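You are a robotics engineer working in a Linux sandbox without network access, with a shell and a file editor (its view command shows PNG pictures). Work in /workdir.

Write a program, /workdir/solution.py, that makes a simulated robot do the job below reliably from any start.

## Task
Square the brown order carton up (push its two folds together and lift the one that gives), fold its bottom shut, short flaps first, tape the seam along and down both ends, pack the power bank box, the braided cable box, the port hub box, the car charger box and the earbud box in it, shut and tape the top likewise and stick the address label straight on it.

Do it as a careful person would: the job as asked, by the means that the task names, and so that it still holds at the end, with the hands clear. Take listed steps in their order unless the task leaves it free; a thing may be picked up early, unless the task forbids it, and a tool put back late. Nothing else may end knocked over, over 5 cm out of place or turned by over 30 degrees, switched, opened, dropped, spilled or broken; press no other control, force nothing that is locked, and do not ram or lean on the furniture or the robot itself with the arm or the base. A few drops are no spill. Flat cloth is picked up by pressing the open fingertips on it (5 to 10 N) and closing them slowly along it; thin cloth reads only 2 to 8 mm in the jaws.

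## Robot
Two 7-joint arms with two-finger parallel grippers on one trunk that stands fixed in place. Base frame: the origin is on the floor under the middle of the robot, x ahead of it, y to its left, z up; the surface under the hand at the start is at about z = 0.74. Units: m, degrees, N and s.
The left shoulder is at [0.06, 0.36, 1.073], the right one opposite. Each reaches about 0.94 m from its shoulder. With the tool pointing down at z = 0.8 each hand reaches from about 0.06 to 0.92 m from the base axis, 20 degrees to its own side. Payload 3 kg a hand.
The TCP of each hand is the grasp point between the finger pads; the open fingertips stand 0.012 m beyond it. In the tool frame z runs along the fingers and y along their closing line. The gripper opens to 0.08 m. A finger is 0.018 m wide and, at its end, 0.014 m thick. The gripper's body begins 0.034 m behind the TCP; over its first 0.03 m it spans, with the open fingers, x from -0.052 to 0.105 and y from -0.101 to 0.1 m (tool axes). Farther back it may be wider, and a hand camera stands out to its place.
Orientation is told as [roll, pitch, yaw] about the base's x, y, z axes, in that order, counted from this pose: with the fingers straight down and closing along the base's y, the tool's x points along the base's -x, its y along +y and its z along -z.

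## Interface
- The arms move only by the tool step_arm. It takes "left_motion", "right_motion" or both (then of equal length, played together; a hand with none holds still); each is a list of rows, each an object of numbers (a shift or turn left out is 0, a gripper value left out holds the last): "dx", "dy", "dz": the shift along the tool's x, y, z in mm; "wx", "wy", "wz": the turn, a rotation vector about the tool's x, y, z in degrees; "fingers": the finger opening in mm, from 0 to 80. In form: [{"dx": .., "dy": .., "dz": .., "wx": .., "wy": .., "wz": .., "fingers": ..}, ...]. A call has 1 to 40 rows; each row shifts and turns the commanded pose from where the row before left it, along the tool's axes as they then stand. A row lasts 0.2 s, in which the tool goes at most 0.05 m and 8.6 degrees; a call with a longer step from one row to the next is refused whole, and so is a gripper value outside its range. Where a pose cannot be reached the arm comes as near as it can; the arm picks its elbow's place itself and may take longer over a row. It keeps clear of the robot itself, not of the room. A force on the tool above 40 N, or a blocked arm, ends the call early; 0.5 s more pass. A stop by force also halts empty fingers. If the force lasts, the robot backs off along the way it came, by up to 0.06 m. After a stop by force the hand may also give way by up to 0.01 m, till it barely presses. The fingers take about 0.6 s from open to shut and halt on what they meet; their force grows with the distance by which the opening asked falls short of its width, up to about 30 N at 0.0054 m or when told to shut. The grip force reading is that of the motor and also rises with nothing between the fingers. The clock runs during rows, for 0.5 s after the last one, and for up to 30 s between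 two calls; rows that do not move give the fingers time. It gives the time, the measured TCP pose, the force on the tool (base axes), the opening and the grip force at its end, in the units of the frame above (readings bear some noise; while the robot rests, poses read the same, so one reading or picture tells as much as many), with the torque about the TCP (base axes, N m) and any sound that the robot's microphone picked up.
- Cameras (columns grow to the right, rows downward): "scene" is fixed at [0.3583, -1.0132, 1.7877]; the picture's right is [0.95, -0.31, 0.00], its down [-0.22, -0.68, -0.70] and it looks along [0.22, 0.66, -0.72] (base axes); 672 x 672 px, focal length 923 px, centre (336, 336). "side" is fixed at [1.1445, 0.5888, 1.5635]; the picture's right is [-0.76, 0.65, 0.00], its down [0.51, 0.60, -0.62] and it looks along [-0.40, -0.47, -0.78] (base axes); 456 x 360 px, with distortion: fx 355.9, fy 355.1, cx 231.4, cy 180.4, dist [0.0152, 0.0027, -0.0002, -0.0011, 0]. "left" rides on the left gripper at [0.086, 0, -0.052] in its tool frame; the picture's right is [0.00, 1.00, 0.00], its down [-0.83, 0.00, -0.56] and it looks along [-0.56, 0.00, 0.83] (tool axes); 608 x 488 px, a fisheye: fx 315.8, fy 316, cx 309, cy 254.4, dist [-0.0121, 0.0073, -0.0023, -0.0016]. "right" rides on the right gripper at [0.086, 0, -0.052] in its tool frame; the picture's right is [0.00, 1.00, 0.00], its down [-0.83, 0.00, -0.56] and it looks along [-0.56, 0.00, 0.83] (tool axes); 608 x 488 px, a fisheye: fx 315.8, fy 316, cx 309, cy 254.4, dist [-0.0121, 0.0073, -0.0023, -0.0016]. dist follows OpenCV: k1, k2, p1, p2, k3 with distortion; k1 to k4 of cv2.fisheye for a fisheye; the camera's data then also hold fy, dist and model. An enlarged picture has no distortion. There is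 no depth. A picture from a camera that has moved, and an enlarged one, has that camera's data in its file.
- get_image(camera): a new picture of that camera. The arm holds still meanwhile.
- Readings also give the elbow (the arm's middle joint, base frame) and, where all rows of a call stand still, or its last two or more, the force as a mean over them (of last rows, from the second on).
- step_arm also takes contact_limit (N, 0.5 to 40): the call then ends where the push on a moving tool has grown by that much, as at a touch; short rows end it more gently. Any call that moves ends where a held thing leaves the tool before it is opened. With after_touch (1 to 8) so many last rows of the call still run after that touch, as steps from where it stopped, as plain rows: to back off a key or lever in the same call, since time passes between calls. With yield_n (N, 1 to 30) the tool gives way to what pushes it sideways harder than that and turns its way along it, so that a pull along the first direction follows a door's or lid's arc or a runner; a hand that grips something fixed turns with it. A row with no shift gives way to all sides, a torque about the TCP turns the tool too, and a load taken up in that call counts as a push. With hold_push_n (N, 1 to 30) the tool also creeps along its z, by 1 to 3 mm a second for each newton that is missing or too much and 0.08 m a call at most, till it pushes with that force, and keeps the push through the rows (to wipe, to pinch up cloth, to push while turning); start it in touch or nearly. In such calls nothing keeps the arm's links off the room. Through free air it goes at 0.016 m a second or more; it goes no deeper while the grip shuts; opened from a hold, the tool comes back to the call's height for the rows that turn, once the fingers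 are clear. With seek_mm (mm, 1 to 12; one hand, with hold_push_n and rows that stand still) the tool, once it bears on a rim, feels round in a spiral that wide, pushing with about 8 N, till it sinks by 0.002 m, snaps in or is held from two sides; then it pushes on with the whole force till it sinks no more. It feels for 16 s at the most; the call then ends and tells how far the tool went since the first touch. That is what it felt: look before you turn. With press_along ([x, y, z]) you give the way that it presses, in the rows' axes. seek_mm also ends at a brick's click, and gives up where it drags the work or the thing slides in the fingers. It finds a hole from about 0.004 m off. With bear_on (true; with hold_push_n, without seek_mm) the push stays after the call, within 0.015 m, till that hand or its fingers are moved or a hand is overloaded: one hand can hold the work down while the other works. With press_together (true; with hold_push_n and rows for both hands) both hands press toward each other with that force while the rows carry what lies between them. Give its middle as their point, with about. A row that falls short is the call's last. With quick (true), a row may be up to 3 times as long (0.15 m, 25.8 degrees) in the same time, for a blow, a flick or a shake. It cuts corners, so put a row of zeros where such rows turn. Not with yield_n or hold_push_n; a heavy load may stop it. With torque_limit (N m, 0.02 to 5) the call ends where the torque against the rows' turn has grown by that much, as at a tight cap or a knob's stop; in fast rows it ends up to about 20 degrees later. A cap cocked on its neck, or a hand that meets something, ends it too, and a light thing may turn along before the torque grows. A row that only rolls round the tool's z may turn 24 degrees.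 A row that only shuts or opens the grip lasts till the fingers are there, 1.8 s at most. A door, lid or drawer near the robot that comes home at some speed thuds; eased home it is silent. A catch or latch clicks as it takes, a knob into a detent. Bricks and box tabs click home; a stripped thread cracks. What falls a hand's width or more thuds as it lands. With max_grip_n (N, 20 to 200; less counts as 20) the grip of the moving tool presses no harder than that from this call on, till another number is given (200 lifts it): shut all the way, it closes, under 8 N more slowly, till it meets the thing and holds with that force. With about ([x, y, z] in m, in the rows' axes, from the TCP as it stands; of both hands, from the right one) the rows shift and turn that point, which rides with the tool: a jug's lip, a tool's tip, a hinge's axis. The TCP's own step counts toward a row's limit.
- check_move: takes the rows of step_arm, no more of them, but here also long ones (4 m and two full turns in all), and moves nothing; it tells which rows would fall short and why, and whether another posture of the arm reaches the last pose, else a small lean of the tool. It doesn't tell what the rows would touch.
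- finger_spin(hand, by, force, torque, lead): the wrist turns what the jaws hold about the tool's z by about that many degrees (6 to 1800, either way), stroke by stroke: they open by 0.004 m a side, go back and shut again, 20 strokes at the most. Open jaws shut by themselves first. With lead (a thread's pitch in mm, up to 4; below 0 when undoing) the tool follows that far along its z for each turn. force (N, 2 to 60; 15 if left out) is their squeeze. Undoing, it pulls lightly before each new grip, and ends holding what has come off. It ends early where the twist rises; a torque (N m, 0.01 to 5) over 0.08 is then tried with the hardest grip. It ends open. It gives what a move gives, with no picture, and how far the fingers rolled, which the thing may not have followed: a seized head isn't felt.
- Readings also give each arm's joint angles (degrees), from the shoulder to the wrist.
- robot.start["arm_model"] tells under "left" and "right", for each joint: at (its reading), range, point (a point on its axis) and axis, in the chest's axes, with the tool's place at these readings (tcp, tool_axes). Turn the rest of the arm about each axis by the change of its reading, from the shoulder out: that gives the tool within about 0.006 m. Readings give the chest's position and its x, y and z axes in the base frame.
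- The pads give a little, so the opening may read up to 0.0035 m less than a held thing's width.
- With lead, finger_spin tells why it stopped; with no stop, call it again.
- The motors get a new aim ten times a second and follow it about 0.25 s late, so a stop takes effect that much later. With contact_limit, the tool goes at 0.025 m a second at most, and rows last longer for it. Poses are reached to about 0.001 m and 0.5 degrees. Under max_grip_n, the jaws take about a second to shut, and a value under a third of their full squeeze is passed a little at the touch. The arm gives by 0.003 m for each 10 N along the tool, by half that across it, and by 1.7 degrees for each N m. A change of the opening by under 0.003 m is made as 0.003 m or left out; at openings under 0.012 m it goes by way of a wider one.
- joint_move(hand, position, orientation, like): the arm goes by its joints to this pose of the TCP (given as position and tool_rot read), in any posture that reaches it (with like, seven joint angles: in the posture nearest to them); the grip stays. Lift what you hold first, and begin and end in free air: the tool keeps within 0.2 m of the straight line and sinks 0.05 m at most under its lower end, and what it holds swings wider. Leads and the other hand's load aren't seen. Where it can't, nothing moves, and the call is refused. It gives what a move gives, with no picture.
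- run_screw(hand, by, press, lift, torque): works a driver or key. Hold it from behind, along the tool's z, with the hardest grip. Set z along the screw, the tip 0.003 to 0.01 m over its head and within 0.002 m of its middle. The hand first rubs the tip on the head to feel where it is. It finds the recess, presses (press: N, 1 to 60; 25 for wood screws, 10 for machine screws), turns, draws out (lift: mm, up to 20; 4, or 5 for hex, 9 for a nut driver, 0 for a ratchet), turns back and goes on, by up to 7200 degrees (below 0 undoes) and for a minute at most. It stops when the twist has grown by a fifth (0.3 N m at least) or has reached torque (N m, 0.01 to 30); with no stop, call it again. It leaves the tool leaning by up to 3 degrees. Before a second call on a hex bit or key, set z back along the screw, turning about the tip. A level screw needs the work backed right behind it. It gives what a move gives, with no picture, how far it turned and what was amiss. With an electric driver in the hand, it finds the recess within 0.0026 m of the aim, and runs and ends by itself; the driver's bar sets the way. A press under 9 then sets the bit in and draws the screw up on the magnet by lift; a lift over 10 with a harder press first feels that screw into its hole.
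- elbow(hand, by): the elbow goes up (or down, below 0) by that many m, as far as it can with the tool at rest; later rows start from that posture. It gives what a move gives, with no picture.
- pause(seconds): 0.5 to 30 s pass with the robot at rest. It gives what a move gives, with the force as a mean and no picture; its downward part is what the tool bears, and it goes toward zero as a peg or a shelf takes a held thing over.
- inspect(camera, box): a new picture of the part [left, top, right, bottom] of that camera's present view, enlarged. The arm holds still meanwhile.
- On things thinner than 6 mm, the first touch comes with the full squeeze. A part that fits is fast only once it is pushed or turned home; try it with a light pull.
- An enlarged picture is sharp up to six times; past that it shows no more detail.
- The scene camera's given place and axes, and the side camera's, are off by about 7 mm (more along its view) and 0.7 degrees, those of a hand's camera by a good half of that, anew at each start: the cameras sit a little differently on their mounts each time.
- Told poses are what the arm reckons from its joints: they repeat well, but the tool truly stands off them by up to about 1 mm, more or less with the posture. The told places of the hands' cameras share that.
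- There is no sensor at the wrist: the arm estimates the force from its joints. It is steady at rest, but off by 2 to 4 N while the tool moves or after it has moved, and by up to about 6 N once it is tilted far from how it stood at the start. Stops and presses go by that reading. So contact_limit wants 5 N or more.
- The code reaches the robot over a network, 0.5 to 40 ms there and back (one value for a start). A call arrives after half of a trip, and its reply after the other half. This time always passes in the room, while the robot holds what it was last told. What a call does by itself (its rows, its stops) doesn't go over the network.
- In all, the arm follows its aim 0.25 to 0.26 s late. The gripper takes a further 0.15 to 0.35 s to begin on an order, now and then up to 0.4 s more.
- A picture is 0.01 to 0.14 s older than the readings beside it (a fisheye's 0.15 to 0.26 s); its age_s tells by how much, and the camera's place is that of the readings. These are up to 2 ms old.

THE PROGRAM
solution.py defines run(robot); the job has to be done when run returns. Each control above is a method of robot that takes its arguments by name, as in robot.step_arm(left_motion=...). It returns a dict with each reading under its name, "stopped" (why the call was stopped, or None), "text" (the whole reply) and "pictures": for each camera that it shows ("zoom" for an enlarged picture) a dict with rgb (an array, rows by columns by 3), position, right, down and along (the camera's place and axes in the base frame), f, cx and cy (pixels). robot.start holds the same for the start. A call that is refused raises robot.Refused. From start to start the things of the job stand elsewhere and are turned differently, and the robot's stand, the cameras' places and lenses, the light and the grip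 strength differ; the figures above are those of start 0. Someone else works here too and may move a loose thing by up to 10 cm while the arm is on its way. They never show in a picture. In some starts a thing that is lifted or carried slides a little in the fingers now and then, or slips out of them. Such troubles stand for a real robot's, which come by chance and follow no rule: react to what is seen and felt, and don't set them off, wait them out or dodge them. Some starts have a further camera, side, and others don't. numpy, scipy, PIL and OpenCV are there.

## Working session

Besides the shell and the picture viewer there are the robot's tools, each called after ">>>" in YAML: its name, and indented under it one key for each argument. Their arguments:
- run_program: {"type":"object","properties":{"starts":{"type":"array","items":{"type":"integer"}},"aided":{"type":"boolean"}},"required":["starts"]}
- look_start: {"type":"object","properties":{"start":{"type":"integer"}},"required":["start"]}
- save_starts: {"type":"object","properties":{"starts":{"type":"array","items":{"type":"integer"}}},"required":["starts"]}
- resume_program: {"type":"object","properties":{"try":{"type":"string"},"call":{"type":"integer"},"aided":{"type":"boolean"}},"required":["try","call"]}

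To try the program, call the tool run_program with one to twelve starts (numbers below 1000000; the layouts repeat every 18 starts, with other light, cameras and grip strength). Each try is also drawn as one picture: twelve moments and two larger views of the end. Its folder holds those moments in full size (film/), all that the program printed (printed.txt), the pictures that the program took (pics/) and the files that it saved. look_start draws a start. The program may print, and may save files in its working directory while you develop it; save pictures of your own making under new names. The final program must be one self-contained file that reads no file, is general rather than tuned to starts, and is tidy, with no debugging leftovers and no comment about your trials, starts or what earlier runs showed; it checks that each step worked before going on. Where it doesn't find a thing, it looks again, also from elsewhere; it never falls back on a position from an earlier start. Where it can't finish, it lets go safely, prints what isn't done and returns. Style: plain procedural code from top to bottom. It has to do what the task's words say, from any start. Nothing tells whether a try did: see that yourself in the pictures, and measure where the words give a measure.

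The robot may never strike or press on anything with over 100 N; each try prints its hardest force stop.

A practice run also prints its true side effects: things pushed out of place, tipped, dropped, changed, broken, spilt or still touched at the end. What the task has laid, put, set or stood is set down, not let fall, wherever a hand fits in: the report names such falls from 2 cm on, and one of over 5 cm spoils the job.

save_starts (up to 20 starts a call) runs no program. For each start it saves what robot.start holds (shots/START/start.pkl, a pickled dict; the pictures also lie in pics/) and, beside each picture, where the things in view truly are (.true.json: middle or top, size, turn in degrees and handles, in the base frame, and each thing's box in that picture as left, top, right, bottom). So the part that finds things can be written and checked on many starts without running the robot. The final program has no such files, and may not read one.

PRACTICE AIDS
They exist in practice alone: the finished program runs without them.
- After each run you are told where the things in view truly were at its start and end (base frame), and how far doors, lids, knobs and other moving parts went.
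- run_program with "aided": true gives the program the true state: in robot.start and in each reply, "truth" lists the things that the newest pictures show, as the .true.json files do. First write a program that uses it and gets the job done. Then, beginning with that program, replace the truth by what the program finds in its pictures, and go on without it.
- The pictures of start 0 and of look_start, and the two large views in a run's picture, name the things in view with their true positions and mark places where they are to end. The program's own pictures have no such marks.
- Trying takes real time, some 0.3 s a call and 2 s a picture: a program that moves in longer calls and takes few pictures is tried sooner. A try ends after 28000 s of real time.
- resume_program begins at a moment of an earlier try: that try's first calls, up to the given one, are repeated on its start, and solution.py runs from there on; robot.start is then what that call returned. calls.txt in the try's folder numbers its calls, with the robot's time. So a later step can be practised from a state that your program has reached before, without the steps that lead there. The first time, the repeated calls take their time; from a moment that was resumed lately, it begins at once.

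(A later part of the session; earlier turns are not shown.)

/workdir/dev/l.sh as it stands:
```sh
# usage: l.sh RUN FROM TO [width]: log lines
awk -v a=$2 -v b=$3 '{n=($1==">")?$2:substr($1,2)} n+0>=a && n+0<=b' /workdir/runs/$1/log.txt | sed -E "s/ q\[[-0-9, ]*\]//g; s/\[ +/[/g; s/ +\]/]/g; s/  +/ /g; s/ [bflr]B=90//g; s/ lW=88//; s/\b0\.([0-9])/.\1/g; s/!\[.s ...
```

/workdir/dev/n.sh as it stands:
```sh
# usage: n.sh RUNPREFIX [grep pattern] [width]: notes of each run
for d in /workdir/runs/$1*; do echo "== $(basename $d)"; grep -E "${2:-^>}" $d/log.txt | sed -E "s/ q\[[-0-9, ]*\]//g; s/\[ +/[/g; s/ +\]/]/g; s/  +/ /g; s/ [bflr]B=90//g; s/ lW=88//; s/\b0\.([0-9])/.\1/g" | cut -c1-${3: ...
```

>>> run_program:
  starts: [0,1,3,4,5,6,7,10]
  aided: true

```text
start 0: the program ran to its end; ended at 1003 s after 526 calls; force stops 0; side effects: none; picture: runs/090_start0/film.png
truly, at the start (base frame, m): brown order carton middle [0.676, 0.099, 0.742], turned -82.0 degrees; power bank box middle [0.847, 0.296, 0.758], turned -2.0 degrees; brown order carton inside top [0.632, 0.093, 0.833], turned -82.0 degrees; braided cable box middle [0.845, 0.41, 0.753], turned -23.0 degrees; port hub box middle [0.827, -0.249, 0.754], turned -11.0 degrees; car charger box middle [0.639, 0.381, 0.758], turned -18.0 degrees; earbud box middle [0.653, 0.289, 0.759], turned 13.0 degrees; address label middle [0.817, -0.425, 0.815], turned -60.0 degrees; brown order carton back wall middle [0.7, -0.08, 0.752], turned to 178.0 degrees (shut 90.0, open 0.0); brown order carton back bottom flap middle [0.605, -0.092, 0.752], turned to 0.0 degrees (shut 90.0, open 0.0); brown order carton right bottom flap middle [0.614, -0.132, 0.745], turned to -0.0 degrees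 (shut 90.0, open 0.0); brown order carton right wall middle [0.706, -0.12, 0.745], turned to 2.0 degrees (shut 90.0, open 0.0); brown order carton left bottom flap middle [0.579, 0.126, 0.749], turned to 0.0 degrees (shut 90.0, open 0.0); brown order carton right top flap middle [0.797, -0.107, 0.745], turned to -0.0 degrees (shut 90.0, open 0.0); brown order carton back top flap middle [0.796, -0.067, 0.752], turned to 0.0 degrees (shut 90.0, open 0.0); brown order carton front bottom flap middle [0.581, 0.086, 0.742], turned to 0.0 degrees (shut 90.0, open 0.0)
truly, at the end (base frame, m): brown order carton middle [0.626, -0.127, 0.792], turned 148.0 degrees; power bank box middle [0.585, -0.006, 0.765], turned 59.0 degrees; brown order carton inside top [0.674, -0.049, 0.748], turned 148.0 degrees; braided cable box middle [0.754, -0.115, 0.76], turned 60.0 degrees; port hub box middle [0.725, -0.063, 0.761], turned -120.0 degrees; car charger box middle [0.653, -0.047, 0.761], turned 58.0 degrees; earbud box middle [0.658, -0.047, 0.798], turned 59.0 degrees; address label middle [0.817, -0.425, 0.815], turned -60.0 degrees; brown order carton front top flap middle [0.611, -0.151, 0.879], turned to -38.5 degrees (shut 90.0, open 0.0); brown order carton left top flap middle [0.75, -0.097, 0.863], turned to 58.0 degrees (shut 90.0, open 0.0); brown order carton back top flap middle [0.732, 0.057, 0.879], turned to -37.7 degrees (shut 90.0, open 0.0); red tape gun middle [0.62, -0.397, 0.769], turned 94.0 degrees; brown order carton right top flap middle [0.594, 0.002, 0.861], turned to 61.9 degrees (shut 90.0, open 0.0); brown order carton left wall middle [0.784, -0.116, 0.792], turned to 88.0 degrees (shut 90.0, open 0.0)
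truly, parts that move: brown order carton back wall turns from 90 (shut) to 0 (open) degrees: 178 at the start, 47.3 to 178 on the way, 92 at the end; brown order carton back bottom flap turns from 90 (shut) to 0 (open) degrees: 0 at the start, -70.9 to 90.3 on the way, 89.9 at the end; brown order carton right bottom flap turns from 90 (shut) to 0 (open) degrees: -0 at the start, -0 to 99.7 on the way, 89.7 at the end; brown order carton right wall turns from 90 (shut) to 0 (open) degrees: 2 at the start, 2 to 132.7 on the way, 88 at the end; brown order carton left bottom flap turns from 90 (shut) to 0 (open) degrees: 0 at the start, 0 to 102.9 on the way, 89.7 at the end; brown order carton right top flap turns from 90 (shut) to 0 (open) degrees: -0 at the start, -72.7 to 103.4 on the way, 61.9 at the end; brown order carton back top flap turns from 90 (shut) to 0 (open) degrees: 0 at the start, -70.4 to 4.7 on the way, -37.7 at the end; brown order carton front bottom flap turns from 90 (shut) to 0 (open) degrees: 0 at the start, -71.2 to 90.3 on the way, 89.9 at the end
Not done: shutting and taping its top, sticking the label on. The reason: the flaps did not stay as they were bent.

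start 1: the program ran to its end; ended at 817 s after 469 calls; force stops 0; side effects: none; picture: runs/090_start1/film.png
truly, at the start (base frame, m): brown order carton middle [0.66, 0.108, 0.742], turned -90.0 degrees; power bank box middle [0.841, 0.274, 0.758], turned -4.0 degrees; brown order carton inside top [0.615, 0.107, 0.833], turned -90.0 degrees; braided cable box middle [0.861, 0.403, 0.753], turned 12.0 degrees; port hub box middle [0.882, -0.192, 0.754], turned 2.0 degrees; car charger box middle [0.604, 0.369, 0.758], turned -12.0 degrees; earbud box middle [0.694, 0.288, 0.759], turned -1.0 degrees; address label middle [0.868, -0.394, 0.815], turned -105.0 degrees; red tape gun middle [0.625, -0.444, 0.769], turned 96.0 degrees
truly, at the end (base frame, m): brown order carton middle [0.658, -0.045, 0.792], turned -174.0 degrees; power bank box middle [0.551, 0.022, 0.765], turned 99.0 degrees; brown order carton inside top [0.649, 0.046, 0.748], turned -174.0 degrees; braided cable box middle [0.752, 0.041, 0.76], turned 98.0 degrees; port hub box middle [0.697, 0.065, 0.761], turned -82.0 degrees; car charger box middle [0.632, 0.033, 0.761], turned 96.0 degrees; earbud box middle [0.634, 0.033, 0.798], turned 96.0 degrees; address label middle [0.868, -0.394, 0.815], turned -105.0 degrees; brown order carton back top flap middle [0.631, 0.165, 0.879], turned to -38.1 degrees (shut 90.0, open 0.0); brown order carton front top flap middle [0.66, -0.073, 0.879], turned to -38.2 degrees (shut 90.0, open 0.0); brown order carton left top flap middle [0.788, 0.061, 0.884], turned to -14.0 degrees (shut 90.0, open 0.0); brown order carton back wall middle [0.633, 0.137, 0.792], turned to 92.0 degrees (shut 90.0, open 0.0); brown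 order carton right top flap middle [0.485, 0.029, 0.874], turned to -40.6 degrees (shut 90.0, open 0.0); red tape gun middle [0.626, -0.441, 0.769], turned 97.0 degrees
truly, parts that move: brown order carton left wall turns from 90 (shut) to 0 (open) degrees: 2 at the start, 2 to 131.6 on the way, 88 at the end; brown order carton left bottom flap turns from 90 (shut) to 0 (open) degrees: 0 at the start, 0 to 103.9 on the way, 89.7 at the end; brown order carton right wall turns from 90 (shut) to 0 (open) degrees: 2 at the start, 2 to 131.6 on the way, 88 at the end; brown order carton back wall turns from 90 (shut) to 0 (open) degrees: 178 at the start, 48.4 to 178 on the way, 92 at the end; brown order carton left top flap turns from 90 (shut) to 0 (open) degrees: 0 at the start, -29.7 to 0 on the way, -14 at the end; brown order carton right top flap turns from 90 (shut) to 0 (open) degrees: -0 at the start, -74.6 to -0 on the way, -40.6 at the end; brown order carton right bottom flap turns from 90 (shut) to 0 (open) degrees: -0 at the start, -0 to 98.4 on the way, 89.7 at the end; brown order carton back top flap turns from 90 (shut) to 0 (open) degrees: 0 at the start, -70.5 to 4.8 on the way, -38.1 at the end
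Not done: shutting and taping its top, sticking the label on. The reason: a move fell short (out of reach).

start 3: the program ran to its end; ended at 1407 s after 808 calls; force stops 0; side effects: none; picture: runs/090_start3/film.png
truly, at the start (base frame, m): brown order carton middle [0.696, 0.085, 0.742], turned -87.0 degrees; power bank box middle [0.819, 0.278, 0.758], turned -3.0 degrees; brown order carton inside top [0.651, 0.083, 0.833], turned -87.0 degrees; braided cable box middle [0.884, 0.401, 0.753], turned 11.0 degrees; port hub box middle [0.779, -0.251, 0.754], turned -1.0 degrees; car charger box middle [0.679, 0.394, 0.758], turned -25.0 degrees; earbud box middle [0.647, 0.268, 0.759], turned 9.0 degrees; address label middle [0.784, -0.434, 0.815], turned -105.0 degrees; brown order carton back bottom flap middle [0.609, -0.099, 0.752], turned to 0.0 degrees (shut 90.0, open 0.0); brown order carton left bottom flap middle [0.602, 0.121, 0.749], turned to 0.0 degrees (shut 90.0, open 0.0); brown order carton back wall middle [0.705, -0.095, 0.752], turned to 178.0 degrees (shut 90.0, open 0.0); brown order carton left wall middle [0.694, 0.125, 0.749], turned to 2.0 degrees (shut 90.0, open 0.0); brown order carton front bottom flap middle [0.6, 0.08, 0.742], turned to 0.0 degrees (shut 90.0, open 0.0); red tape gun middle [0.635, -0.422, 0.769], turned 90.0 degrees; brown order carton left top flap middle [0.786, 0.13, 0.749], turned to 0.0 degrees (shut 90.0, open 0.0); brown order carton back top flap middle [0.801, -0.09, 0.752], turned to 0.0 degrees (shut 90.0, open 0.0)
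truly, at the end (base frame, m): brown order carton middle [0.609, -0.116, 0.792], turned 147.0 degrees; power bank box middle [0.568, 0.006, 0.765], turned 57.0 degrees; brown order carton inside top [0.658, -0.039, 0.748], turned 147.0 degrees; braided cable box middle [0.734, -0.104, 0.76], turned 58.0 degrees; port hub box middle [0.703, -0.059, 0.761], turned -122.0 degrees; car charger box middle [0.635, -0.037, 0.761], turned 57.0 degrees; earbud box middle [0.635, -0.037, 0.798], turned 58.0 degrees; address label middle [0.784, -0.434, 0.815], turned -105.0 degrees; brown order carton front top flap middle [0.633, -0.077, 0.843], turned to 90.0 degrees (shut 90.0, open 0.0); brown order carton left top flap middle [0.727, -0.085, 0.839], turned to 89.7 degrees (shut 90.0, open 0.0); red tape gun middle [0.622, -0.423, 0.769], turned 93.0 degrees; brown order carton right top flap middle [0.584, 0.011, 0.839], turned to 89.7 degrees (shut 90.0, open 0.0); brown order carton back top flap middle [0.678, 0.004, 0.843], turned to 89.9 degrees (shut 90.0, open 0.0); brown order carton left wall middle [0.767, -0.108, 0.792], turned to 87.9 degrees (shut 90.0, open 0.0); brown order carton back wall middle [0.702, 0.042, 0.792], turned to 92.1 degrees (shut 90.0, open 0.0); brown order carton right wall middle [0.544, 0.034, 0.792], turned to 87.9 degrees (shut 90.0, open 0.0)
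truly, parts that move: brown order carton back bottom flap turns from 90 (shut) to 0 (open) degrees: 0 at the start, -71.7 to 90.3 on the way, 90 at the end; brown order carton left bottom flap turns from 90 (shut) to 0 (open) degrees: 0 at the start, 0 to 105.6 on the way, 89.7 at the end; brown order carton back wall turns from 90 (shut) to 0 (open) degrees: 178 at the start, 49.2 to 178 on the way, 92.1 at the end; brown order carton left wall turns from 90 (shut) to 0 (open) degrees: 2 at the start, 2 to 130.8 on the way, 87.9 at the end; brown order carton front bottom flap turns from 90 (shut) to 0 (open) degrees: 0 at the start, -72.1 to 90.3 on the way, 90 at the end; brown order carton left top flap turns from 90 (shut) to 0 (open) degrees: 0 at the start, -31.5 to 98.8 on the way, 89.7 at the end; brown order carton back top flap turns from 90 (shut) to 0 (open) degrees: 0 at the start, -70 to 90.3 on the way, 89.9 at the end; brown order carton right bottom flap turns from 90 (shut) to 0 (open) degrees: -0 at the start, -1.2 to 101 on the way, 89.7 at the end
Not done: shutting and taping its top, sticking the label on. The reason: the seam is not taped.

start 4: the program ran to its end; ended at 787 s after 440 calls; force stops 0; side effects: none; picture: runs/090_start4/film.png
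truly, at the start (base frame, m): brown order carton middle [0.686, 0.094, 0.742], turned -92.0 degrees; power bank box middle [0.823, 0.29, 0.758], turned -7.0 degrees; brown order carton inside top [0.641, 0.096, 0.833], turned -92.0 degrees; braided cable box middle [0.847, 0.417, 0.753], turned 11.0 degrees; port hub box middle [0.813, -0.274, 0.754], turned -25.0 degrees; car charger box middle [0.679, 0.41, 0.758], turned 27.0 degrees; earbud box middle [0.69, 0.284, 0.759], turned -3.0 degrees; address label middle [0.886, -0.409, 0.815], turned -81.0 degrees; brown order carton back wall middle [0.681, -0.086, 0.752], turned to 178.0 degrees (shut 90.0, open 0.0); brown order carton back bottom flap middle [0.584, -0.083, 0.752], turned to 0.0 degrees (shut 90.0, open 0.0); brown order carton back top flap middle [0.777, -0.088, 0.752], turned to 0.0 degrees (shut 90.0, open 0.0); red tape gun middle [0.647, -0.437, 0.769], turned 82.0 degrees; brown order carton left bottom flap middle [0.595, 0.137, 0.749], turned to 0.0 degrees (shut 90.0, open 0.0); brown order carton front bottom flap middle [0.59, 0.097, 0.742], turned to 0.0 degrees (shut 90.0, open 0.0); brown order carton front top flap middle [0.782, 0.091, 0.742], turned to 0.0 degrees (shut 90.0, open 0.0); brown order carton left wall middle [0.687, 0.134, 0.749], turned to 2.0 degrees (shut 90.0, open 0.0)
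truly, at the end (base frame, m): brown order carton middle [0.664, -0.054, 0.792], turned -173.0 degrees; power bank box middle [0.553, 0.017, 0.765], turned 98.0 degrees; brown order carton inside top [0.652, 0.037, 0.748], turned -173.0 degrees; braided cable box middle [0.755, 0.039, 0.76], turned 97.0 degrees; port hub box middle [0.702, 0.051, 0.761], turned -83.0 degrees; car charger box middle [0.634, 0.027, 0.761], turned 98.0 degrees; earbud box middle [0.638, 0.025, 0.798], turned 97.0 degrees; address label middle [0.886, -0.409, 0.815], turned -81.0 degrees; brown order carton back top flap middle [0.633, 0.156, 0.879], turned to -38.3 degrees (shut 90.0, open 0.0); brown order carton front top flap middle [0.667, -0.076, 0.883], turned to -29.5 degrees (shut 90.0, open 0.0); brown order carton left top flap middle [0.793, 0.056, 0.883], turned to -15.1 degrees (shut 90.0, open 0.0); brown order carton back wall middle [0.637, 0.128, 0.792], turned to 91.0 degrees (shut 90.0, open 0.0); brown order carton right top flap middle [0.491, 0.015, 0.874], turned to -39.7 degrees (shut 90.0, open 0.0); red tape gun middle [0.644, -0.434, 0.769], turned 82.0 degrees
truly, parts that move: brown order carton back wall turns from 90 (shut) to 0 (open) degrees: 178 at the start, 49.4 to 178 on the way, 91 at the end; brown order carton back bottom flap turns from 90 (shut) to 0 (open) degrees: 0 at the start, -71.2 to 90.3 on the way, 90 at the end; brown order carton back top flap turns from 90 (shut) to 0 (open) degrees: 0 at the start, -71.2 to 5 on the way, -38.3 at the end; brown order carton left bottom flap turns from 90 (shut) to 0 (open) degrees: 0 at the start, 0 to 105.5 on the way, 89.7 at the end; brown order carton front bottom flap turns from 90 (shut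) to 0 (open) degrees: 0 at the start, -71.1 to 90.3 on the way, 90 at the end; brown order carton front top flap turns from 90 (shut) to 0 (open) degrees: 0 at the start, -69.8 to 4 on the way, -29.5 at the end; brown order carton left wall turns from 90 (shut) to 0 (open) degrees: 2 at the start, 2 to 130.6 on the way, 89 at the end; brown order carton right bottom flap turns from 90 (shut) to 0 (open) degrees: -0 at the start, -0.8 to 98.9 on the way, 89.7 at the end
Not done: shutting and taping its top, sticking the label on. The reason: a move fell short (out of reach).

start 5: the program ran to its end; ended at 813 s after 440 calls; force stops 0; side effects: none; picture: runs/090_start5/film.png
truly, at the start (base frame, m): brown order carton middle [0.726, 0.101, 0.742], turned -93.0 degrees; power bank box middle [0.814, 0.293, 0.758], turned 0.0 degrees; brown order carton inside top [0.682, 0.104, 0.833], turned -93.0 degrees; braided cable box middle [0.829, 0.404, 0.753], turned 1.0 degrees; port hub box middle [0.921, -0.282, 0.754], turned 7.0 degrees; car charger box middle [0.677, 0.381, 0.758], turned -25.0 degrees; earbud box middle [0.659, 0.284, 0.759], turned -2.0 degrees; address label middle [0.856, -0.418, 0.815], turned -123.0 degrees; brown order carton left bottom flap middle [0.636, 0.146, 0.749], turned to 0.0 degrees (shut 90.0, open 0.0); red tape gun middle [0.625, -0.395, 0.769], turned 90.0 degrees; brown order carton left wall middle [0.728, 0.142, 0.749], turned to 2.0 degrees (shut 90.0, open 0.0); brown order carton front bottom flap middle [0.63, 0.106, 0.742], turned to 0.0 degrees (shut 90.0, open 0.0); brown order carton left top flap middle [0.82, 0.137, 0.749], turned to 0.0 degrees (shut 90.0, open 0.0)
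truly, at the end (base frame, m): brown order carton middle [0.666, -0.054, 0.792], turned -175.0 degrees; power bank box middle [0.558, 0.017, 0.765], turned 97.0 degrees; brown order carton inside top [0.658, 0.037, 0.748], turned -175.0 degrees; braided cable box middle [0.761, 0.037, 0.76], turned 97.0 degrees; port hub box middle [0.708, 0.049, 0.761], turned -83.0 degrees; car charger box middle [0.639, 0.024, 0.761], turned 96.0 degrees; earbud box middle [0.644, 0.027, 0.798], turned 96.0 degrees; address label middle [0.856, -0.418, 0.815], turned -123.0 degrees; brown order carton back top flap middle [0.642, 0.156, 0.879], turned to -38.0 degrees (shut 90.0, open 0.0); brown order carton front top flap middle [0.668, -0.077, 0.883], turned to -30.0 degrees (shut 90.0, open 0.0); brown order carton back wall middle [0.644, 0.128, 0.792], turned to 91.9 degrees (shut 90.0, open 0.0); red tape gun middle [0.625, -0.392, 0.769], turned 91.0 degrees; brown order carton left top flap middle [0.797, 0.05, 0.884], turned to -13.4 degrees (shut 90.0, open 0.0); brown order carton right top flap middle [0.495, 0.022, 0.874], turned to -39.7 degrees (shut 90.0, open 0.0)
truly, parts that move: brown order carton left bottom flap turns from 90 (shut) to 0 (open) degrees: 0 at the start, 0 to 105.6 on the way, 89.7 at the end; brown order carton left wall turns from 90 (shut) to 0 (open) degrees: 2 at the start, 2 to 132.3 on the way, 88.1 at the end; brown order carton front bottom flap turns from 90 (shut) to 0 (open) degrees: 0 at the start, -72.1 to 90.3 on the way, 90 at the end; brown order carton left top flap turns from 90 (shut) to 0 (open) degrees: 0 at the start, -29.1 to 0 on the way, -13.4 at the end; brown order carton right bottom flap turns from 90 (shut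) to 0 (open) degrees: -0 at the start, -0 to 102.3 on the way, 89.7 at the end; brown order carton back wall turns from 90 (shut) to 0 (open) degrees: 178 at the start, 47.7 to 178 on the way, 91.9 at the end; brown order carton right wall turns from 90 (shut) to 0 (open) degrees: 2 at the start, 2 to 132.3 on the way, 88.1 at the end; brown order carton back bottom flap turns from 90 (shut) to 0 (open) degrees: 0 at the start, -73.3 to 90.3 on the way, 90 at the end
Not done: shutting and taping its top, sticking the label on. The reason: a move fell short (out of reach).

start 6: the program ran to its end; ended at 779 s after 457 calls; force stops 0; side effects: none; picture: runs/090_start6/film.png
truly, at the start (base frame, m): brown order carton middle [0.693, 0.073, 0.742], turned -85.0 degrees; power bank box middle [0.859, 0.284, 0.758], turned -10.0 degrees; brown order carton inside top [0.649, 0.07, 0.833], turned -85.0 degrees; braided cable box middle [0.838, 0.4, 0.753], turned 21.0 degrees; port hub box middle [0.92, -0.217, 0.754], turned 22.0 degrees; car charger box middle [0.667, 0.351, 0.758], turned -6.0 degrees; earbud box middle [0.637, 0.266, 0.759], turned 8.0 degrees; address label middle [0.799, -0.39, 0.815], turned -97.0 degrees; brown order carton back bottom flap middle [0.611, -0.113, 0.752], turned to 0.0 degrees (shut 90.0, open 0.0); brown order carton right bottom flap middle [0.618, -0.153, 0.745], turned to -0.0 degrees (shut 90.0, open 0.0); brown order carton back wall middle [0.707, -0.106, 0.752], turned to 178.0 degrees (shut 90.0, open 0.0); brown order carton right wall middle [0.711, -0.146, 0.745], turned to 2.0 degrees (shut 90.0, open 0.0); brown order carton left bottom flap middle [0.598, 0.106, 0.749], turned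 to 0.0 degrees (shut 90.0, open 0.0); brown order carton back top flap middle [0.803, -0.098, 0.752], turned to 0.0 degrees (shut 90.0, open 0.0); brown order carton right top flap middle [0.803, -0.138, 0.745], turned to -0.0 degrees (shut 90.0, open 0.0); brown order carton left wall middle [0.69, 0.113, 0.749], turned to 2.0 degrees (shut 90.0, open 0.0)
truly, at the end (base frame, m): brown order carton middle [0.659, -0.069, 0.792], turned -179.0 degrees; power bank box middle [0.558, 0.01, 0.765], turned 92.0 degrees; brown order carton inside top [0.657, 0.023, 0.748], turned -179.0 degrees; braided cable box middle [0.756, 0.009, 0.76], turned 90.0 degrees; port hub box middle [0.92, -0.217, 0.754], turned 22.0 degrees; car charger box middle [0.667, 0.351, 0.758], turned -6.0 degrees; earbud box middle [0.637, 0.273, 0.759], turned 9.0 degrees; address label middle [0.799, -0.39, 0.815], turned -97.0 degrees; brown order carton back top flap middle [0.65, 0.143, 0.879], turned to -37.6 degrees (shut 90.0, open 0.0); brown order carton front top flap middle [0.659, -0.097, 0.879], turned to -37.8 degrees (shut 90.0, open 0.0); brown order carton back wall middle [0.65, 0.115, 0.792], turned to 92.0 degrees (shut 90.0, open 0.0); red tape gun middle [0.626, -0.417, 0.769], turned 94.0 degrees; brown order carton right top flap middle [0.494, 0.02, 0.875], turned to -39.0 degrees (shut 90.0, open 0.0); brown order carton left top flap middle [0.798, 0.026, 0.883], turned to -14.9 degrees (shut 90.0, open 0.0); label feeder middle [0.825, -0.394, 0.777], turned -97.0 degrees
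truly, parts that move: brown order carton back bottom flap turns from 90 (shut) to 0 (open) degrees: 0 at the start, -71.8 to 90.3 on the way, 90 at the end; brown order carton right bottom flap turns from 90 (shut) to 0 (open) degrees: -0 at the start, -0.2 to 102.1 on the way, 89.7 at the end; brown order carton back wall turns from 90 (shut) to 0 (open) degrees: 178 at the start, 47.2 to 178 on the way, 92 at the end; brown order carton right wall turns from 90 (shut) to 0 (open) degrees: 2 at the start, 2 to 132.8 on the way, 88 at the end; brown order carton left bottom flap turns from 90 (shut) to 0 (open) degrees: 0 at the start, 0 to 102.4 on the way, 89.7 at the end; brown order carton back top flap turns from 90 (shut) to 0 (open) degrees: 0 at the start, -69.5 to 4.8 on the way, -37.6 at the end; brown order carton right top flap turns from 90 (shut) to 0 (open) degrees: -0 at the start, -71.7 to -0 on the way, -39 at the end; brown order carton left wall turns from 90 (shut) to 0 (open) degrees: 2 at the start, 2 to 132.8 on the way, 88 at the end
Not done: packing the boxes, shutting and taping its top, sticking the label on. The reason: the port hub box is not in its place in the carton.

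start 7: the program ran to its end; ended at 764 s after 465 calls; force stops 0; side effects: none; picture: runs/090_start7/film.png
truly, at the start (base frame, m): brown order carton middle [0.689, 0.075, 0.742], turned -79.0 degrees; power bank box middle [0.816, 0.277, 0.758], turned -7.0 degrees; brown order carton inside top [0.646, 0.066, 0.833], turned -79.0 degrees; braided cable box middle [0.851, 0.396, 0.753], turned -12.0 degrees; port hub box middle [0.799, -0.305, 0.754], turned 9.0 degrees; car charger box middle [0.655, 0.408, 0.758], turned -2.0 degrees; earbud box middle [0.69, 0.272, 0.759], turned -2.0 degrees; address label middle [0.937, -0.423, 0.815], turned -88.0 degrees; brown order carton back bottom flap middle [0.629, -0.12, 0.752], turned to 0.0 degrees (shut 90.0, open 0.0); brown order carton left bottom flap middle [0.591, 0.097, 0.749], turned to 0.0 degrees (shut 90.0, open 0.0); brown order carton left wall middle [0.682, 0.114, 0.749], turned to 2.0 degrees (shut 90.0, open 0.0); brown order carton back wall middle [0.724, -0.102, 0.752], turned to 178.0 degrees (shut 90.0, open 0.0); red tape gun middle [0.649, -0.419, 0.769], turned 86.0 degrees; brown order carton front bottom flap middle [0.595, 0.056, 0.742], turned to 0.0 degrees (shut 90.0, open 0.0); brown order carton left top flap middle [0.772, 0.132, 0.749], turned to 0.0 degrees (shut 90.0, open 0.0)
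truly, at the end (base frame, m): brown order carton middle [0.651, -0.067, 0.792], turned 180.0 degrees; power bank box middle [0.552, 0.019, 0.765], turned 90.0 degrees; brown order carton inside top [0.652, 0.025, 0.748], turned 180.0 degrees; braided cable box middle [0.751, 0.014, 0.76], turned 89.0 degrees; port hub box middle [0.799, -0.305, 0.754], turned 9.0 degrees; car charger box middle [0.655, 0.408, 0.758], turned -2.0 degrees; earbud box middle [0.689, 0.279, 0.759], turned 0.0 degrees; address label middle [0.937, -0.423, 0.815], turned -88.0 degrees; brown order carton back top flap middle [0.647, 0.145, 0.879], turned to -38.7 degrees (shut 90.0, open 0.0); brown order carton front top flap middle [0.651, -0.096, 0.879], turned to -38.5 degrees (shut 90.0, open 0.0); brown order carton back wall middle [0.647, 0.116, 0.792], turned to 92.0 degrees (shut 90.0, open 0.0); brown order carton right top flap middle [0.488, 0.025, 0.874], turned to -39.9 degrees (shut 90.0, open 0.0); red tape gun middle [0.648, -0.417, 0.769], turned 87.0 degrees; brown order carton left top flap middle [0.792, 0.024, 0.883], turned to -14.7 degrees (shut 90.0, open 0.0)
truly, parts that move: brown order carton back bottom flap turns from 90 (shut) to 0 (open) degrees: 0 at the start, -72 to 90.3 on the way, 90 at the end; brown order carton left bottom flap turns from 90 (shut) to 0 (open) degrees: 0 at the start, 0 to 102.8 on the way, 89.7 at the end; brown order carton left wall turns from 90 (shut) to 0 (open) degrees: 2 at the start, 2 to 132.8 on the way, 88 at the end; brown order carton back wall turns from 90 (shut) to 0 (open) degrees: 178 at the start, 47.2 to 178 on the way, 92 at the end; brown order carton front bottom flap turns from 90 (shut) to 0 (open)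 degrees: 0 at the start, -71.6 to 90.3 on the way, 90 at the end; brown order carton left top flap turns from 90 (shut) to 0 (open) degrees: 0 at the start, -30.9 to 0 on the way, -14.7 at the end; brown order carton right bottom flap turns from 90 (shut) to 0 (open) degrees: -0 at the start, -0 to 99 on the way, 89.7 at the end; brown order carton right wall turns from 90 (shut) to 0 (open) degrees: 2 at the start, 2 to 132.8 on the way, 88 at the end
Not done: packing the boxes, shutting and taping its top, sticking the label on. The reason: the port hub box is not in its place in the carton.

start 10: the program ran to its end; ended at 667 s after 400 calls; force stops 0; side effects: none; picture: runs/090_start10/film.png
truly, at the start (base frame, m): brown order carton middle [0.692, 0.07, 0.742], turned -98.0 degrees; power bank box middle [0.83, 0.278, 0.758], turned 3.0 degrees; brown order carton inside top [0.648, 0.075, 0.833], turned -98.0 degrees; braided cable box middle [0.865, 0.368, 0.753], turned 5.0 degrees; port hub box middle [0.883, -0.16, 0.754], turned -7.0 degrees; car charger box middle [0.693, 0.39, 0.758], turned 9.0 degrees; earbud box middle [0.686, 0.273, 0.759], turned -19.0 degrees; address label middle [0.797, -0.447, 0.815], turned -111.0 degrees; brown order carton right bottom flap middle [0.571, -0.136, 0.745], turned to -0.0 degrees (shut 90.0, open 0.0); brown order carton back bottom flap middle [0.573, -0.096, 0.752], turned to 0.0 degrees (shut 90.0, open 0.0); brown order carton right wall middle [0.663, -0.149, 0.745], turned to 2.0 degrees (shut 90.0, open 0.0); brown order carton back wall middle [0.668, -0.109, 0.752], turned to 178.0 degrees (shut 90.0, open 0.0); brown order carton left bottom flap middle [0.606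, 0.122, 0.749], turned to 0.0 degrees (shut 90.0, open 0.0); brown order carton front bottom flap middle [0.597, 0.082, 0.742], turned to 0.0 degrees (shut 90.0, open 0.0); brown order carton right top flap middle [0.755, -0.161, 0.745], turned to -0.0 degrees (shut 90.0, open 0.0); brown order carton left wall middle [0.698, 0.109, 0.749], turned to 2.0 degrees (shut 90.0, open 0.0)
truly, at the end (base frame, m): brown order carton middle [0.523, -0.04, 0.881], turned -39.0 degrees; power bank box middle [0.83, 0.278, 0.758], turned 3.0 degrees; braided cable box middle [0.865, 0.368, 0.753], turned 5.0 degrees; port hub box middle [0.883, -0.16, 0.754], turned -7.0 degrees; car charger box middle [0.693, 0.39, 0.758], turned 9.0 degrees; earbud box middle [0.686, 0.273, 0.759], turned -19.0 degrees; address label middle [0.797, -0.447, 0.815], turned -111.0 degrees; brown order carton back bottom flap middle [0.616, 0.075, 0.961], turned to 51.2 degrees (shut 90.0, open 0.0); brown order carton left bottom flap middle [0.514, 0.085, 0.93], turned to 87.5 degrees (shut 90.0, open 0.0); brown order carton back wall middle [0.638, 0.103, 0.881], turned to 90.1 degrees (shut 90.0, open 0.0); brown order carton front bottom flap middle [0.545, -0.013, 0.962], turned to 49.7 degrees (shut 90.0, open 0.0); brown order carton right bottom flap middle [0.648, -0.023, 0.93], turned to 87.5 degrees (shut 90.0, open 0.0); brown order carton left wall middle [0.478, 0.114, 0.881], turned to 89.9 degrees (shut 90.0, open 0.0); brown order carton right wall middle [0.684, -0.051, 0.881], turned to 89.9 degrees (shut 90.0, open 0.0); brown order carton back top flap middle [0.638, 0.102, 0.785], turned to 0.9 degrees (shut 90.0, open 0.0); red tape gun middle [0.659, -0.446, 0.769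], turned 91.0 degrees
truly, parts that move: brown order carton right bottom flap turns from 90 (shut) to 0 (open) degrees: -0 at the start, -0 to 98.8 on the way, 87.5 at the end; brown order carton back bottom flap turns from 90 (shut) to 0 (open) degrees: 0 at the start, -71.5 to 90.3 on the way, 51.2 at the end; brown order carton right wall turns from 90 (shut) to 0 (open) degrees: 2 at the start, 2 to 132.3 on the way, 89.9 at the end; brown order carton back wall turns from 90 (shut) to 0 (open) degrees: 178 at the start, 47.7 to 178 on the way, 90.1 at the end; brown order carton left bottom flap turns from 90 (shut) to 0 (open) degrees: 0 at the start, 0 to 103.5 on the way, 87.5 at the end; brown order carton front bottom flap turns from 90 (shut) to 0 (open) degrees: 0 at the start, -71.4 to 90.3 on the way, 49.7 at the end; brown order carton right top flap turns from 90 (shut) to 0 (open) degrees: -0 at the start, -0 to -0 on the way, 0 at the end; brown order carton left wall turns from 90 (shut) to 0 (open) degrees: 2 at the start, 2 to 132.3 on the way, 89.9 at the end
Not done: shutting and taping its bottom, turning it over, packing the boxes, shutting and taping its top, sticking the label on. The reason: the seam is not taped.
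```

```bash
cd /workdir; sh dev/n.sh 090 'FAILED|taped|snap|mounts' 130 | sed -E 's/ [bflr][TW]=-?[0-9]+//g; s/roll:[0-9]+ t[0-9]+ L\([^)]*\)w[0-9.]+//' | awk '{k=$3$4$5$6$7$8; if(k==p){c++} else {print}; p=k}'
```

```text
> 25 mounts .88 [1.1 6.1 -8.5 -.1 .3 -.4] [-1.3 3.1 9.9 -.4 -.2 -.4] [-0. -.6 .1]
#202  R(-7,3,-4)w22.4 [.461 .075 1.038] !['heard: snap']
> 223 taped .74 1.0
> 261 FAILED the fingers landed on something
> 519 FAILED the flaps did not stay as they were bent
== 090_start1
> 25 mounts .9 [-2.2 -3. .9 .2 -.2 .2] [.4 -1.4 3. .2 0. -.4] [.2 .6 .8]
> 46 FAILED there is no room beside the folds
#202  R(-9,2,-4)w22.2 [.462 .068 1.037] !['heard: snap']
> 223 taped .74 1.0
> 462 FAILED a move fell short (out of reach)
== 090_start10
> 25 mounts .89 [.5 .6 -.9 -.1 -.4 -.4] [1.7 -.9 4.1 -.8 .4 -.2] [-.2 -1.9 .3]
> 168 FAILED the tape did not take on the carton's end
> 393 FAILED the seam is not taped
== 090_start3
> 25 mounts .89 [-1.4 .6 -6.4 .7 -.3 .1] [3. -3.6 -7.1 .1 .2 .4] [.1 -2. -.7]
#184  R(-8,4,-3)w21.9 [.466 .079 1.039] !['heard: snap']
> 214 taped .74 1.0
#556  R(9,-5,-4)w24.2 [.903 -.19 .933] !['heard: snap, rip']
#560  R(1,1,-2)w21.9 [.913 -.193 .919] !['heard: snap']
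#562  R(8,-4,-5)w25.3 [.903 -.188 .933] !['heard: snap, rip']
#566  R(-2,2,-3)w21.9 [.913 -.193 .918] !['heard: snap']
#569  R(1,0,-3)w21.9 [.9 -.185 .984] !['heard: snap, rip, rip']
#572  R(0,2,-3)w21.9 [.913 -.193 .918] !['heard: snap']
> 576 FAILED the tape did not take on the carton's end
#654  R(6,-4,-5)w24.4 [.901 -.189 .934] !['heard: snap, rip']
#658  R(-0,-0,-5)w21.9 [.912 -.194 .919] !['heard: snap']
#660  R(8,-4,-5)w25.1 [.902 -.19 .934] !['heard: snap, rip']
#664  R(-1,1,-3)w21.9 [.912 -.192 .919] !['heard: snap']
#666  R(8,-4,-6)w25.8 [.902 -.19 .934] !['heard: snap, rip']
#670  R(-1,-1,-4)w21.9 [.912 -.193 .919] !['heard: snap']
> 674 FAILED the tape did not take on the carton's end
#750  R(8,-4,-6)w23.9 [.901 -.191 .934] !['heard: snap, rip']
#754  R(0,0,-4)w21.9 [.911 -.194 .919] !['heard: snap']
#756  R(8,-5,-4)w24.2 [.901 -.191 .933] !['heard: snap, rip']
#760  R(-1,1,-3)w21.9 [.911 -.196 .918] !['heard: snap']
#761  R(7,-3,-4)w23.7 [.9 -.191 .922] !['heard: rip, snap, rip']
#766  R(-2,0,-4)w21.9 [.911 -.195 .919] !['heard: snap']
> 770 FAILED the tape did not take on the carton's end
> 801 FAILED the seam is not taped
== 090_start4
> 25 mounts .86 [-4.9 -1.3 -2.4 -.2 -.5 -.2] [2.4 -4.1 -1.9 -.3 -.4 .5] [-0. 1.2 -.2]
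#176  R(-3,6,-2)w22.6 [.466 .082 1.039] !['heard: snap']
> 197 taped .78 1.0
> 433 FAILED a move fell short (out of reach)
== 090_start5
> 25 mounts .88 [-2. 3.1 2.5 .1 -.2 -.7] [.6 3.1 -.9 .3 -.3 .1] [1.1 1.8 .5]
#191  R(-6,3,-5)w22.1 [.472 .08 1.038] !['heard: snap']
> 212 taped .78 1.0
> 433 FAILED a move fell short (out of reach)
== 090_start6
> 25 mounts .89 [.9 2.1 6.8 -.1 .5 -.2] [1.3 2.1 2.7 .2 -.1 -.6] [0. -.3 -.1]
#196  R(-4,3,-5)w22.1 [.464 .07 1.04] !['heard: snap']
> 226 taped .74 1.0
> 342 FAILED a move fell short (out of reach)
> 450 FAILED the port hub box is not in its place in the carton
== 090_start7
> 25 mounts .86 [2.4 -.4 -3. -.1 -.4 .1] [-4. -1.1 7.9 -.5 -.2 .2] [.1 -.5 -.1]
#193  R(-10,6,-2)w22.0 [.469 .074 1.035] !['heard: snap']
> 214 taped .72 1.0
> 350 FAILED the fingers landed on something
> 458 FAILED the port hub box is not in its place in the carton
```

```bash
cd /workdir; F='s/ [bflr][TWB]=-?[0-9]+//g; s/roll:[0-9]+ //'; sh dev/l.sh 090_start3 552 562 130 | sed -E "$F"; sh dev/l.sh 090_start10 146 170 150 | sed -E 's/ [bflr][W]=-?[0-9]+//g; s/roll:[0-9]+ //' | grep -v 'look\|see_h'; sh dev/l.sh 087_start10 146 156 150 | sed -E "$F"
```

```text
> 552 handle [-.261 -.732] [.9, .9] 43 ([.72, -.292, 1.127], 78)
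> 552 slid -.0019 -.6042
#553 tape_seam:1084 t997 L(2,0,15)w79.8 R(-0,1,-4)w21.9 [.892 -.181 1.032]
#554 t999 L(2,1,16)w79.8 R(-0,-0,-4)w21.9 [.913 -.193 .92]
#555 t1001 L(1,1,16)w79.8 R(8,-6,-4)w23.7 [.903 -.19 .921] !['heard: rip']
#556 t1002 L(0,2,16)w79.8 R(9,-5,-4)w24.2 [.903 -.19 .933] !['heard: snap, rip']
#557 t1007 L(1,1,16)w79.8 R(-2,0,-4)w21.9 [.901 -.185 .984] !['heard: rip, rip, rip']
#558 t1009 L(1,1,15)w79.8 R(-2,1,-3)w21.9 [.9 -.187 .983]
#559 t1010 L(0,2,16)w79.8 R(-0,1,-3)w21.9 [.913 -.193 .984]
#560 t1011 L(0,2,16)w79.8 R(1,1,-2)w21.9 [.913 -.193 .919] !['heard: snap']
#561 t1014 L(-0,2,16)w79.8 R(9,-4,-3)w24.6 [.903 -.19 .921] !['heard: rip']
#562 t1015 L(-0,2,16)w79.8 R(8,-4,-5)w25.3 [.903 -.188 .933] !['heard: snap, rip']
> 147 handle [-.923 .321] [.78, .78] 23 ([.719, -.293, 1.124], 79)
> 147 slid -.0013 .604
#148 tape_seam:1084 t288 L(-4,0,21)w79.4 R(-2,-0,0)w21.8 [.885 -.183 1.116]
#149 t290 L(-4,1,22)w79.5 R(-2,0,-1)w21.8 [.905 -.196 1.005]
#150 t292 L(-3,1,20)w79.5 R(2,-3,-1)w26.5 [.895 -.19 1.007]
#151 t293 L(-4,1,21)w79.5 R(2,-3,-1)w27.2 [.895 -.19 1.019]
#152 t295 L(-3,1,21)w79.5 R(-3,1,-1)w22.0 [.894 -.188 1.018]
#153 t296 L(-3,1,21)w79.5 R(-2,0,-2)w22.0 [.907 -.195 1.018]
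#154 t297 L(-3,1,20)w79.5 R(-1,0,0)w22.0 [.907 -.196 1.004]
#155 t299 L(-3,1,21)w79.5 R(3,-3,-1)w27.7 [.895 -.19 1.008]
#156 t301 L(-4,1,22)w79.5 R(2,-3,-1)w28.6 [.895 -.19 1.02]
#157 t303 L(-3,1,21)w79.5 R(-1,1,-2)w22.3 [.894 -.188 1.019]
#158 t304 L(-3,1,21)w79.5 R(-2,0,-1)w22.0 [.906 -.196 1.019]
#159 t305 L(-3,1,21)w79.5 R(-1,1,-1)w22.0 [.906 -.195 1.006]
#160 t308 L(-3,1,21)w79.5 R(2,-3,-1)w29.4 [.895 -.19 1.008]
#161 t309 L(-4,2,21)w79.5 R(3,-3,-2)w30.2 [.895 -.19 1.02]
#162 t311 L(-3,1,20)w79.7 R(-2,-0,-1)w22.7 [.894 -.188 1.019]
#163 t312 L(-3,1,21)w79.7 R(-1,1,-0)w22.0 [.907 -.196 1.02]
#164 t313 L(-4,2,22)w79.7 R(-2,0,-0)w22.0 [.907 -.196 1.006]
#165 t316 L(-3,1,21)w79.7 R(5,-3,-1)w31.6 [.895 -.191 1.009]
#166 t317 L(-4,1,21)w79.7 R(3,-3,-2)w32.9 [.894 -.19 1.02]
#167 t320 L(-3,1,21)w79.7 R(-2,0,-2)w23.2 [.893 -.189 1.019]
#168 t321 L(-3,1,21)w79.7 R(-2,2,-0)w22.0 [.905 -.197 1.02]
> 168 FAILED the tape did not take on the carton's end
#169 t323 L(-3,1,20)w79.7 R(-2,0,-1)w22.0 [.922 -.206 1.132]
#170 leave_carton:1073 t327 L(-1,-1,1)w79.9 [.551 .359 1.098] bB=53 fB=53 lB=89 rB=89
#146 tape_seam:1067 t290 L(-2,1,22)w79.4 R(-3,1,0)w21.8 [.888 -.181 1.117]
#147 t292 L(-2,1,22)w79.4 R(-2,0,-1)w21.8 [.91 -.195 1.005]
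#148 t295 L(-3,2,22)w79.4 R(2,-5,0)w26.7 [.899 -.19 1.008]
#149 t297 L(-2,2,22)w79.4 R(4,-3,-1)w28.0 [.899 -.19 1.032] !['heard: rip']
#150 t300 L(-3,1,20)w79.4 R(-3,-0,-1)w21.8 [.897 -.188 1.072] !['heard: rip, rip, rip']
#151 t303 L(-3,1,21)w79.4 R(-3,0,-1)w22.0 [.898 -.188 1.071]
#152 t308 L(-3,1,21)w79.5 R(-1,0,-1)w22.0 [.822 -.142 1.141]
#153 press:189 t309 L(-3,1,21)w79.5 R(-2,0,-0)w22.0 [.822 -.142 1.138]
#154 press:189 t309 L(-4,1,22)w79.5 R(-1,0,0)w22.0 [.822 -.142 1.136]
#155 press:189 t310 L(-3,1,21)w79.5 R(0,1,0)w22.0 [.821 -.142 1.134]
#156 press:189 t311 L(-3,1,21)w79.5 R(-1,1,-1)w21.8 [.821 -.142 1.131]
```

```bash
cd /workdir; F='s/ [bflr][W]=-?[0-9]+//g'; sh dev/l.sh 090_start6 338 343 250 | sed -E "$F"; sh dev/l.sh 090_start7 344 351 200| sed -E "$F"; sh dev/l.sh 090_start1 458 463 250 | sed -E "$F"; sh dev/l.sh 090_start0 480 520 200 | grep '^>' | sed -E "$F"; for s in 1 4 5 3 0; do sh dev/n.sh 090_start$s '^> [0-9]+ see' | sed -E 's/err \[[^]]*\] [0-9]+ \[[^]]*\] [.0-9]+//; s/ [blr][TWB]=-?[0-9]+//g' | awk 'NR==1||NR>8{printf "%s ", $0} END{print ""}' | sed 's/> //g; s/see //g' | cut -c1-700; done
```

```text
#338 look:255 t631 bT=-38 fT=-38 lT=-15 rT=-39
> 339 hub [.921 -.219 22.863] err [.8 -1.9 .9] [.47, 1.0, .38, .48]
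#340 drag_box:1206 t632 R(-1,0,1)w0.0 [.761 -.218 .991] bT=-38 fT=-38 lT=-15
#341 drag:578 t635 R(-0,-0,1)w0.0 [.932 -.217 .859] bT=-38 fT=-38 lT=-15
#342 drag:580 t637 R(-1,-1,3)w0.0 [.929 -.219 .829] bT=-38 fT=-38 lT=-15 !['right hand out of reach, approached as far as the arm can: row 7 (row 7: the arm is stretched; short by .006 m and .0 degrees)']
> 342 FAILED a move fell short (out of reach)
#343 back_off:236 t639 L(-1,0,-0)w79.9 [.625 .281 1.16] R(-1,-1,3)w14.0 [.929 -.219 .829] bT=-38 fT=-38 lT=-15
#344 go_home:221 t621 L(0,-0,2)w80.0 [.62 .28 1.161] bT=-39 fT=-38 lT=-15 rT=-40
#345 search:416 t622 R(-0,-2,-1)w80.0 [.719 -.362 1.078] bT=-39 fT=-38 lT=-15 rT=-40
#346 look:255 t623 bT=-39 fT=-38 lT=-15 rT=-40
> 347 hub [.797 -.304 9.11] err [-1.7 1. .1] [.47, 1.0, .69, .34]
#348 drag_box:1206 t625 R(-2,-2,-1)w0.0 [.76 -.305 .989] bT=-39 fT=-38 lT=-15
#349 drag:578 t626 R(-3,-2,-3)w0.0 [.806 -.305 .855] bT=-39 fT=-38 lT=-15
#350 drag:580 t630 R(0,-1,-1)w0.0 [.806 -.304 .801] bT=-39 fT=-38 lT=-15 !['row 13 (right hand): changed by as much as was asked']
> 350 FAILED the fingers landed on something
#351 back_off:236 t631 L(0,2,3)w80.0 [.62 .28 1.16] R(1,-1,-1)w13.9 [.806 -.304 .801] bT=-39 fT=-38 lT=-15
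#458 see_packed:1298 t803 L(-3,-1,-1)w79.5 [.649 .026 1.029] bT=-38 fT=-38 lT=-14 rT=-41
#459 look:255 t804 bT=-38 fT=-38 lT=-14 rT=-41
> 460 inside {'bank': [-97, -13, 18, 3, 0], 'cable': [105, -16, 13, 2, 0], 'hub': [53, 14, 14, 2, 0], 'charger': [-16, -11, 14, 0, 0], 'earbud': [-14, -11, 51, 0, 0]}
> 460 found -.013
#461 go_home:221 t806 L(0,-1,1)w79.5 [.621 .281 1.16] bT=-38 fT=-38 lT=-14 rT=-41
#462 slide_carton:1345 t809 L(-0,1,0)w79.5 [.487 .049 .98] R(-0,-0,1)w79.5 [.794 .017 .983] bT=-38 fT=-38 lT=-14 rT=-41 !['right hand out of reach, approached as far as the arm can: row 10 (row 10: the arm is stretched; short by .005 m and .0 degrees
> 462 FAILED a move fell short (out of reach)
#463 back_off:236 t811 L(-0,1,0)w79.5 [.487 .049 .98] R(-0,-0,1)w79.5 [.794 .018 .982] bT=-38 fT=-38 lT=-14 rT=-41
> 489 see [.672 -.047 -31.808] err [-.9 2.3 .2] 93 [-6. -39. -13. -41.] .92 bT=-38 fT=-39 lT=-6 rT=-12
> 499 see [.672 -.046 -31.907] err [-1.3 2.6 .1] 93 [7. -39. 61. -40.] .82 bT=-38 fT=-39 lT=57 rT=59
> 509 see [.672 -.046 -31.788] err [1.1 2.1 -.8] 93 [7. -39. 61. -41.] .81 bT=-38 fT=-39 lT=58 rT=61
> 519 see [.672 -.047 -31.937] err [-.6 2.3 .1] 93 [7. -39. 61. -40.] .83 bT=-38 fT=-38 lT=58 rT=62
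> 519 FAILED the flaps did not stay as they were bent
== 090_start1 253 [.661 .023 .661]  fT=-38 272 [.661 .023 .637]  fT=-38 292 [.661 .023 .558]  fT=-38 308 [.657 .023 .525]  fT=-38 332 [.657 .023 .46]  fT=-38 345 [.657 .023 .523]  fT=-38 365 [.646 .045 5.734]  fT=-38 375 [.646 .046 6.091]  fT=-38 388 [.646 .046 6.05]  fT=-38 412 [.646 .045 6.139]  fT=-38 437 [.646 .045 6.154]  fT=-38 457 [.646 .045 6.147]  fT=-38 == 090_start10 71 [.669 -.044 -29.95]  fT=1 80 [.667 -.046 -29.809]  fB=-39 90 [.668 -.047 -30.423]  fB=-39 107 [.667 -.045 -30.617]  fB=53 fT=2 202 [.63 -.012 -35.043]  fB=52 297 [.594 .021 -36.863]  fB=50 393 [.58 .03 -39.192]  fB=50 
== 090_start4 227 [.653 .021 -.502]  fT=-38 247 [.653 .021 -.551]  fT=-38 263 [.651 .02 -.668]  fT=-38 287 [.651 .02 -.654]  fT=-38 300 [.651 .02 -.709]  fT=-38 323 [.65 .035 6.283]  fT=-30 349 [.65 .037 7.04]  fT=-30 362 [.65 .037 7.047]  fT=-30 386 [.65 .037 7.058]  fT=-30 408 [.65 .037 7.086]  fT=-30 428 [.65 .037 7.048]  fT=-30 
== 090_start5 245 [.659 .024 .161]  fT=-38 265 [.659 .024 .02]  fT=-38 281 [.656 .024 .015]  fT=-38 305 [.656 .024 .059]  fT=-38 318 [.656 .024 .105]  fT=-38 343 [.656 .037 5.289]  fT=-30 363 [.656 .037 5.405]  fT=-30 376 [.656 .037 5.375]  fT=-30 401 [.656 .037 5.501]  fT=-30 427 [.656 .037 5.389]  fT=-30 
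== 090_start3 247 [.652 .021 -.438]  fT=-38 267 [.652 .021 -.441]  fT=-38 283 [.645 .02 -.558]  fT=-38 307 [.644 .02 -.63]  fT=-38 320 [.645 .02 -.523]  fT=-38 339 [.644 .033 5.655]  fT=-32 358 [.644 .035 6.47]  fT=-32 384 [.644 .035 6.491]  fT=-32 397 [.644 .035 6.523]  fT=-32 422 [.644 .035 6.487]  fT=-32 446 [.644 .035 6.488]  fT=-32 467 [.644 .035 6.431]  fT=-32 484 [.672 -.044 -31.615]  fT=-32 494 [.673 -.044 -31.28]  fT=-32 511 [.672 -.044 -30.405]  fT=53 610 [.672 -.044 -30.523]  fT=90 708 [.671 -.045 -30.647]  fT=90 801 [.655 -.04 -32.998]  fT=90 
== 090_start0 244 [.641 .026 1.221]  fT=-39 253 [.656 .026 1.21]  fT=-39 271 [.656 .026 1.161]  fT=-39 293 [.614 -.036 -11.647]  fT=-38 313 [.614 -.036 -11.631]  fT=-38 329 [.609 -.035 -11.681]  fT=-38 353 [.609 -.035 -11.582]  fT=-38 366 [.61 -.034 -11.185]  fT=-38 389 [.61 -.035 -11.484]  fT=-39 409 [.611 -.035 -11.417]  fT=-39 422 [.611 -.035 -11.536]  fT=-39 447 [.611 -.035 -11.521]  fT=-39 473 [.611 -.035 -11.51]  fT=-39 489 [.672 -.047 -31.808]  fT=-39 499 [.672 -.046 -31.907]  fT=-39 509 [.672 -.046 -31.788]  fT=-39 519 [.672 -.047 -31.937]  fT=-38 
```

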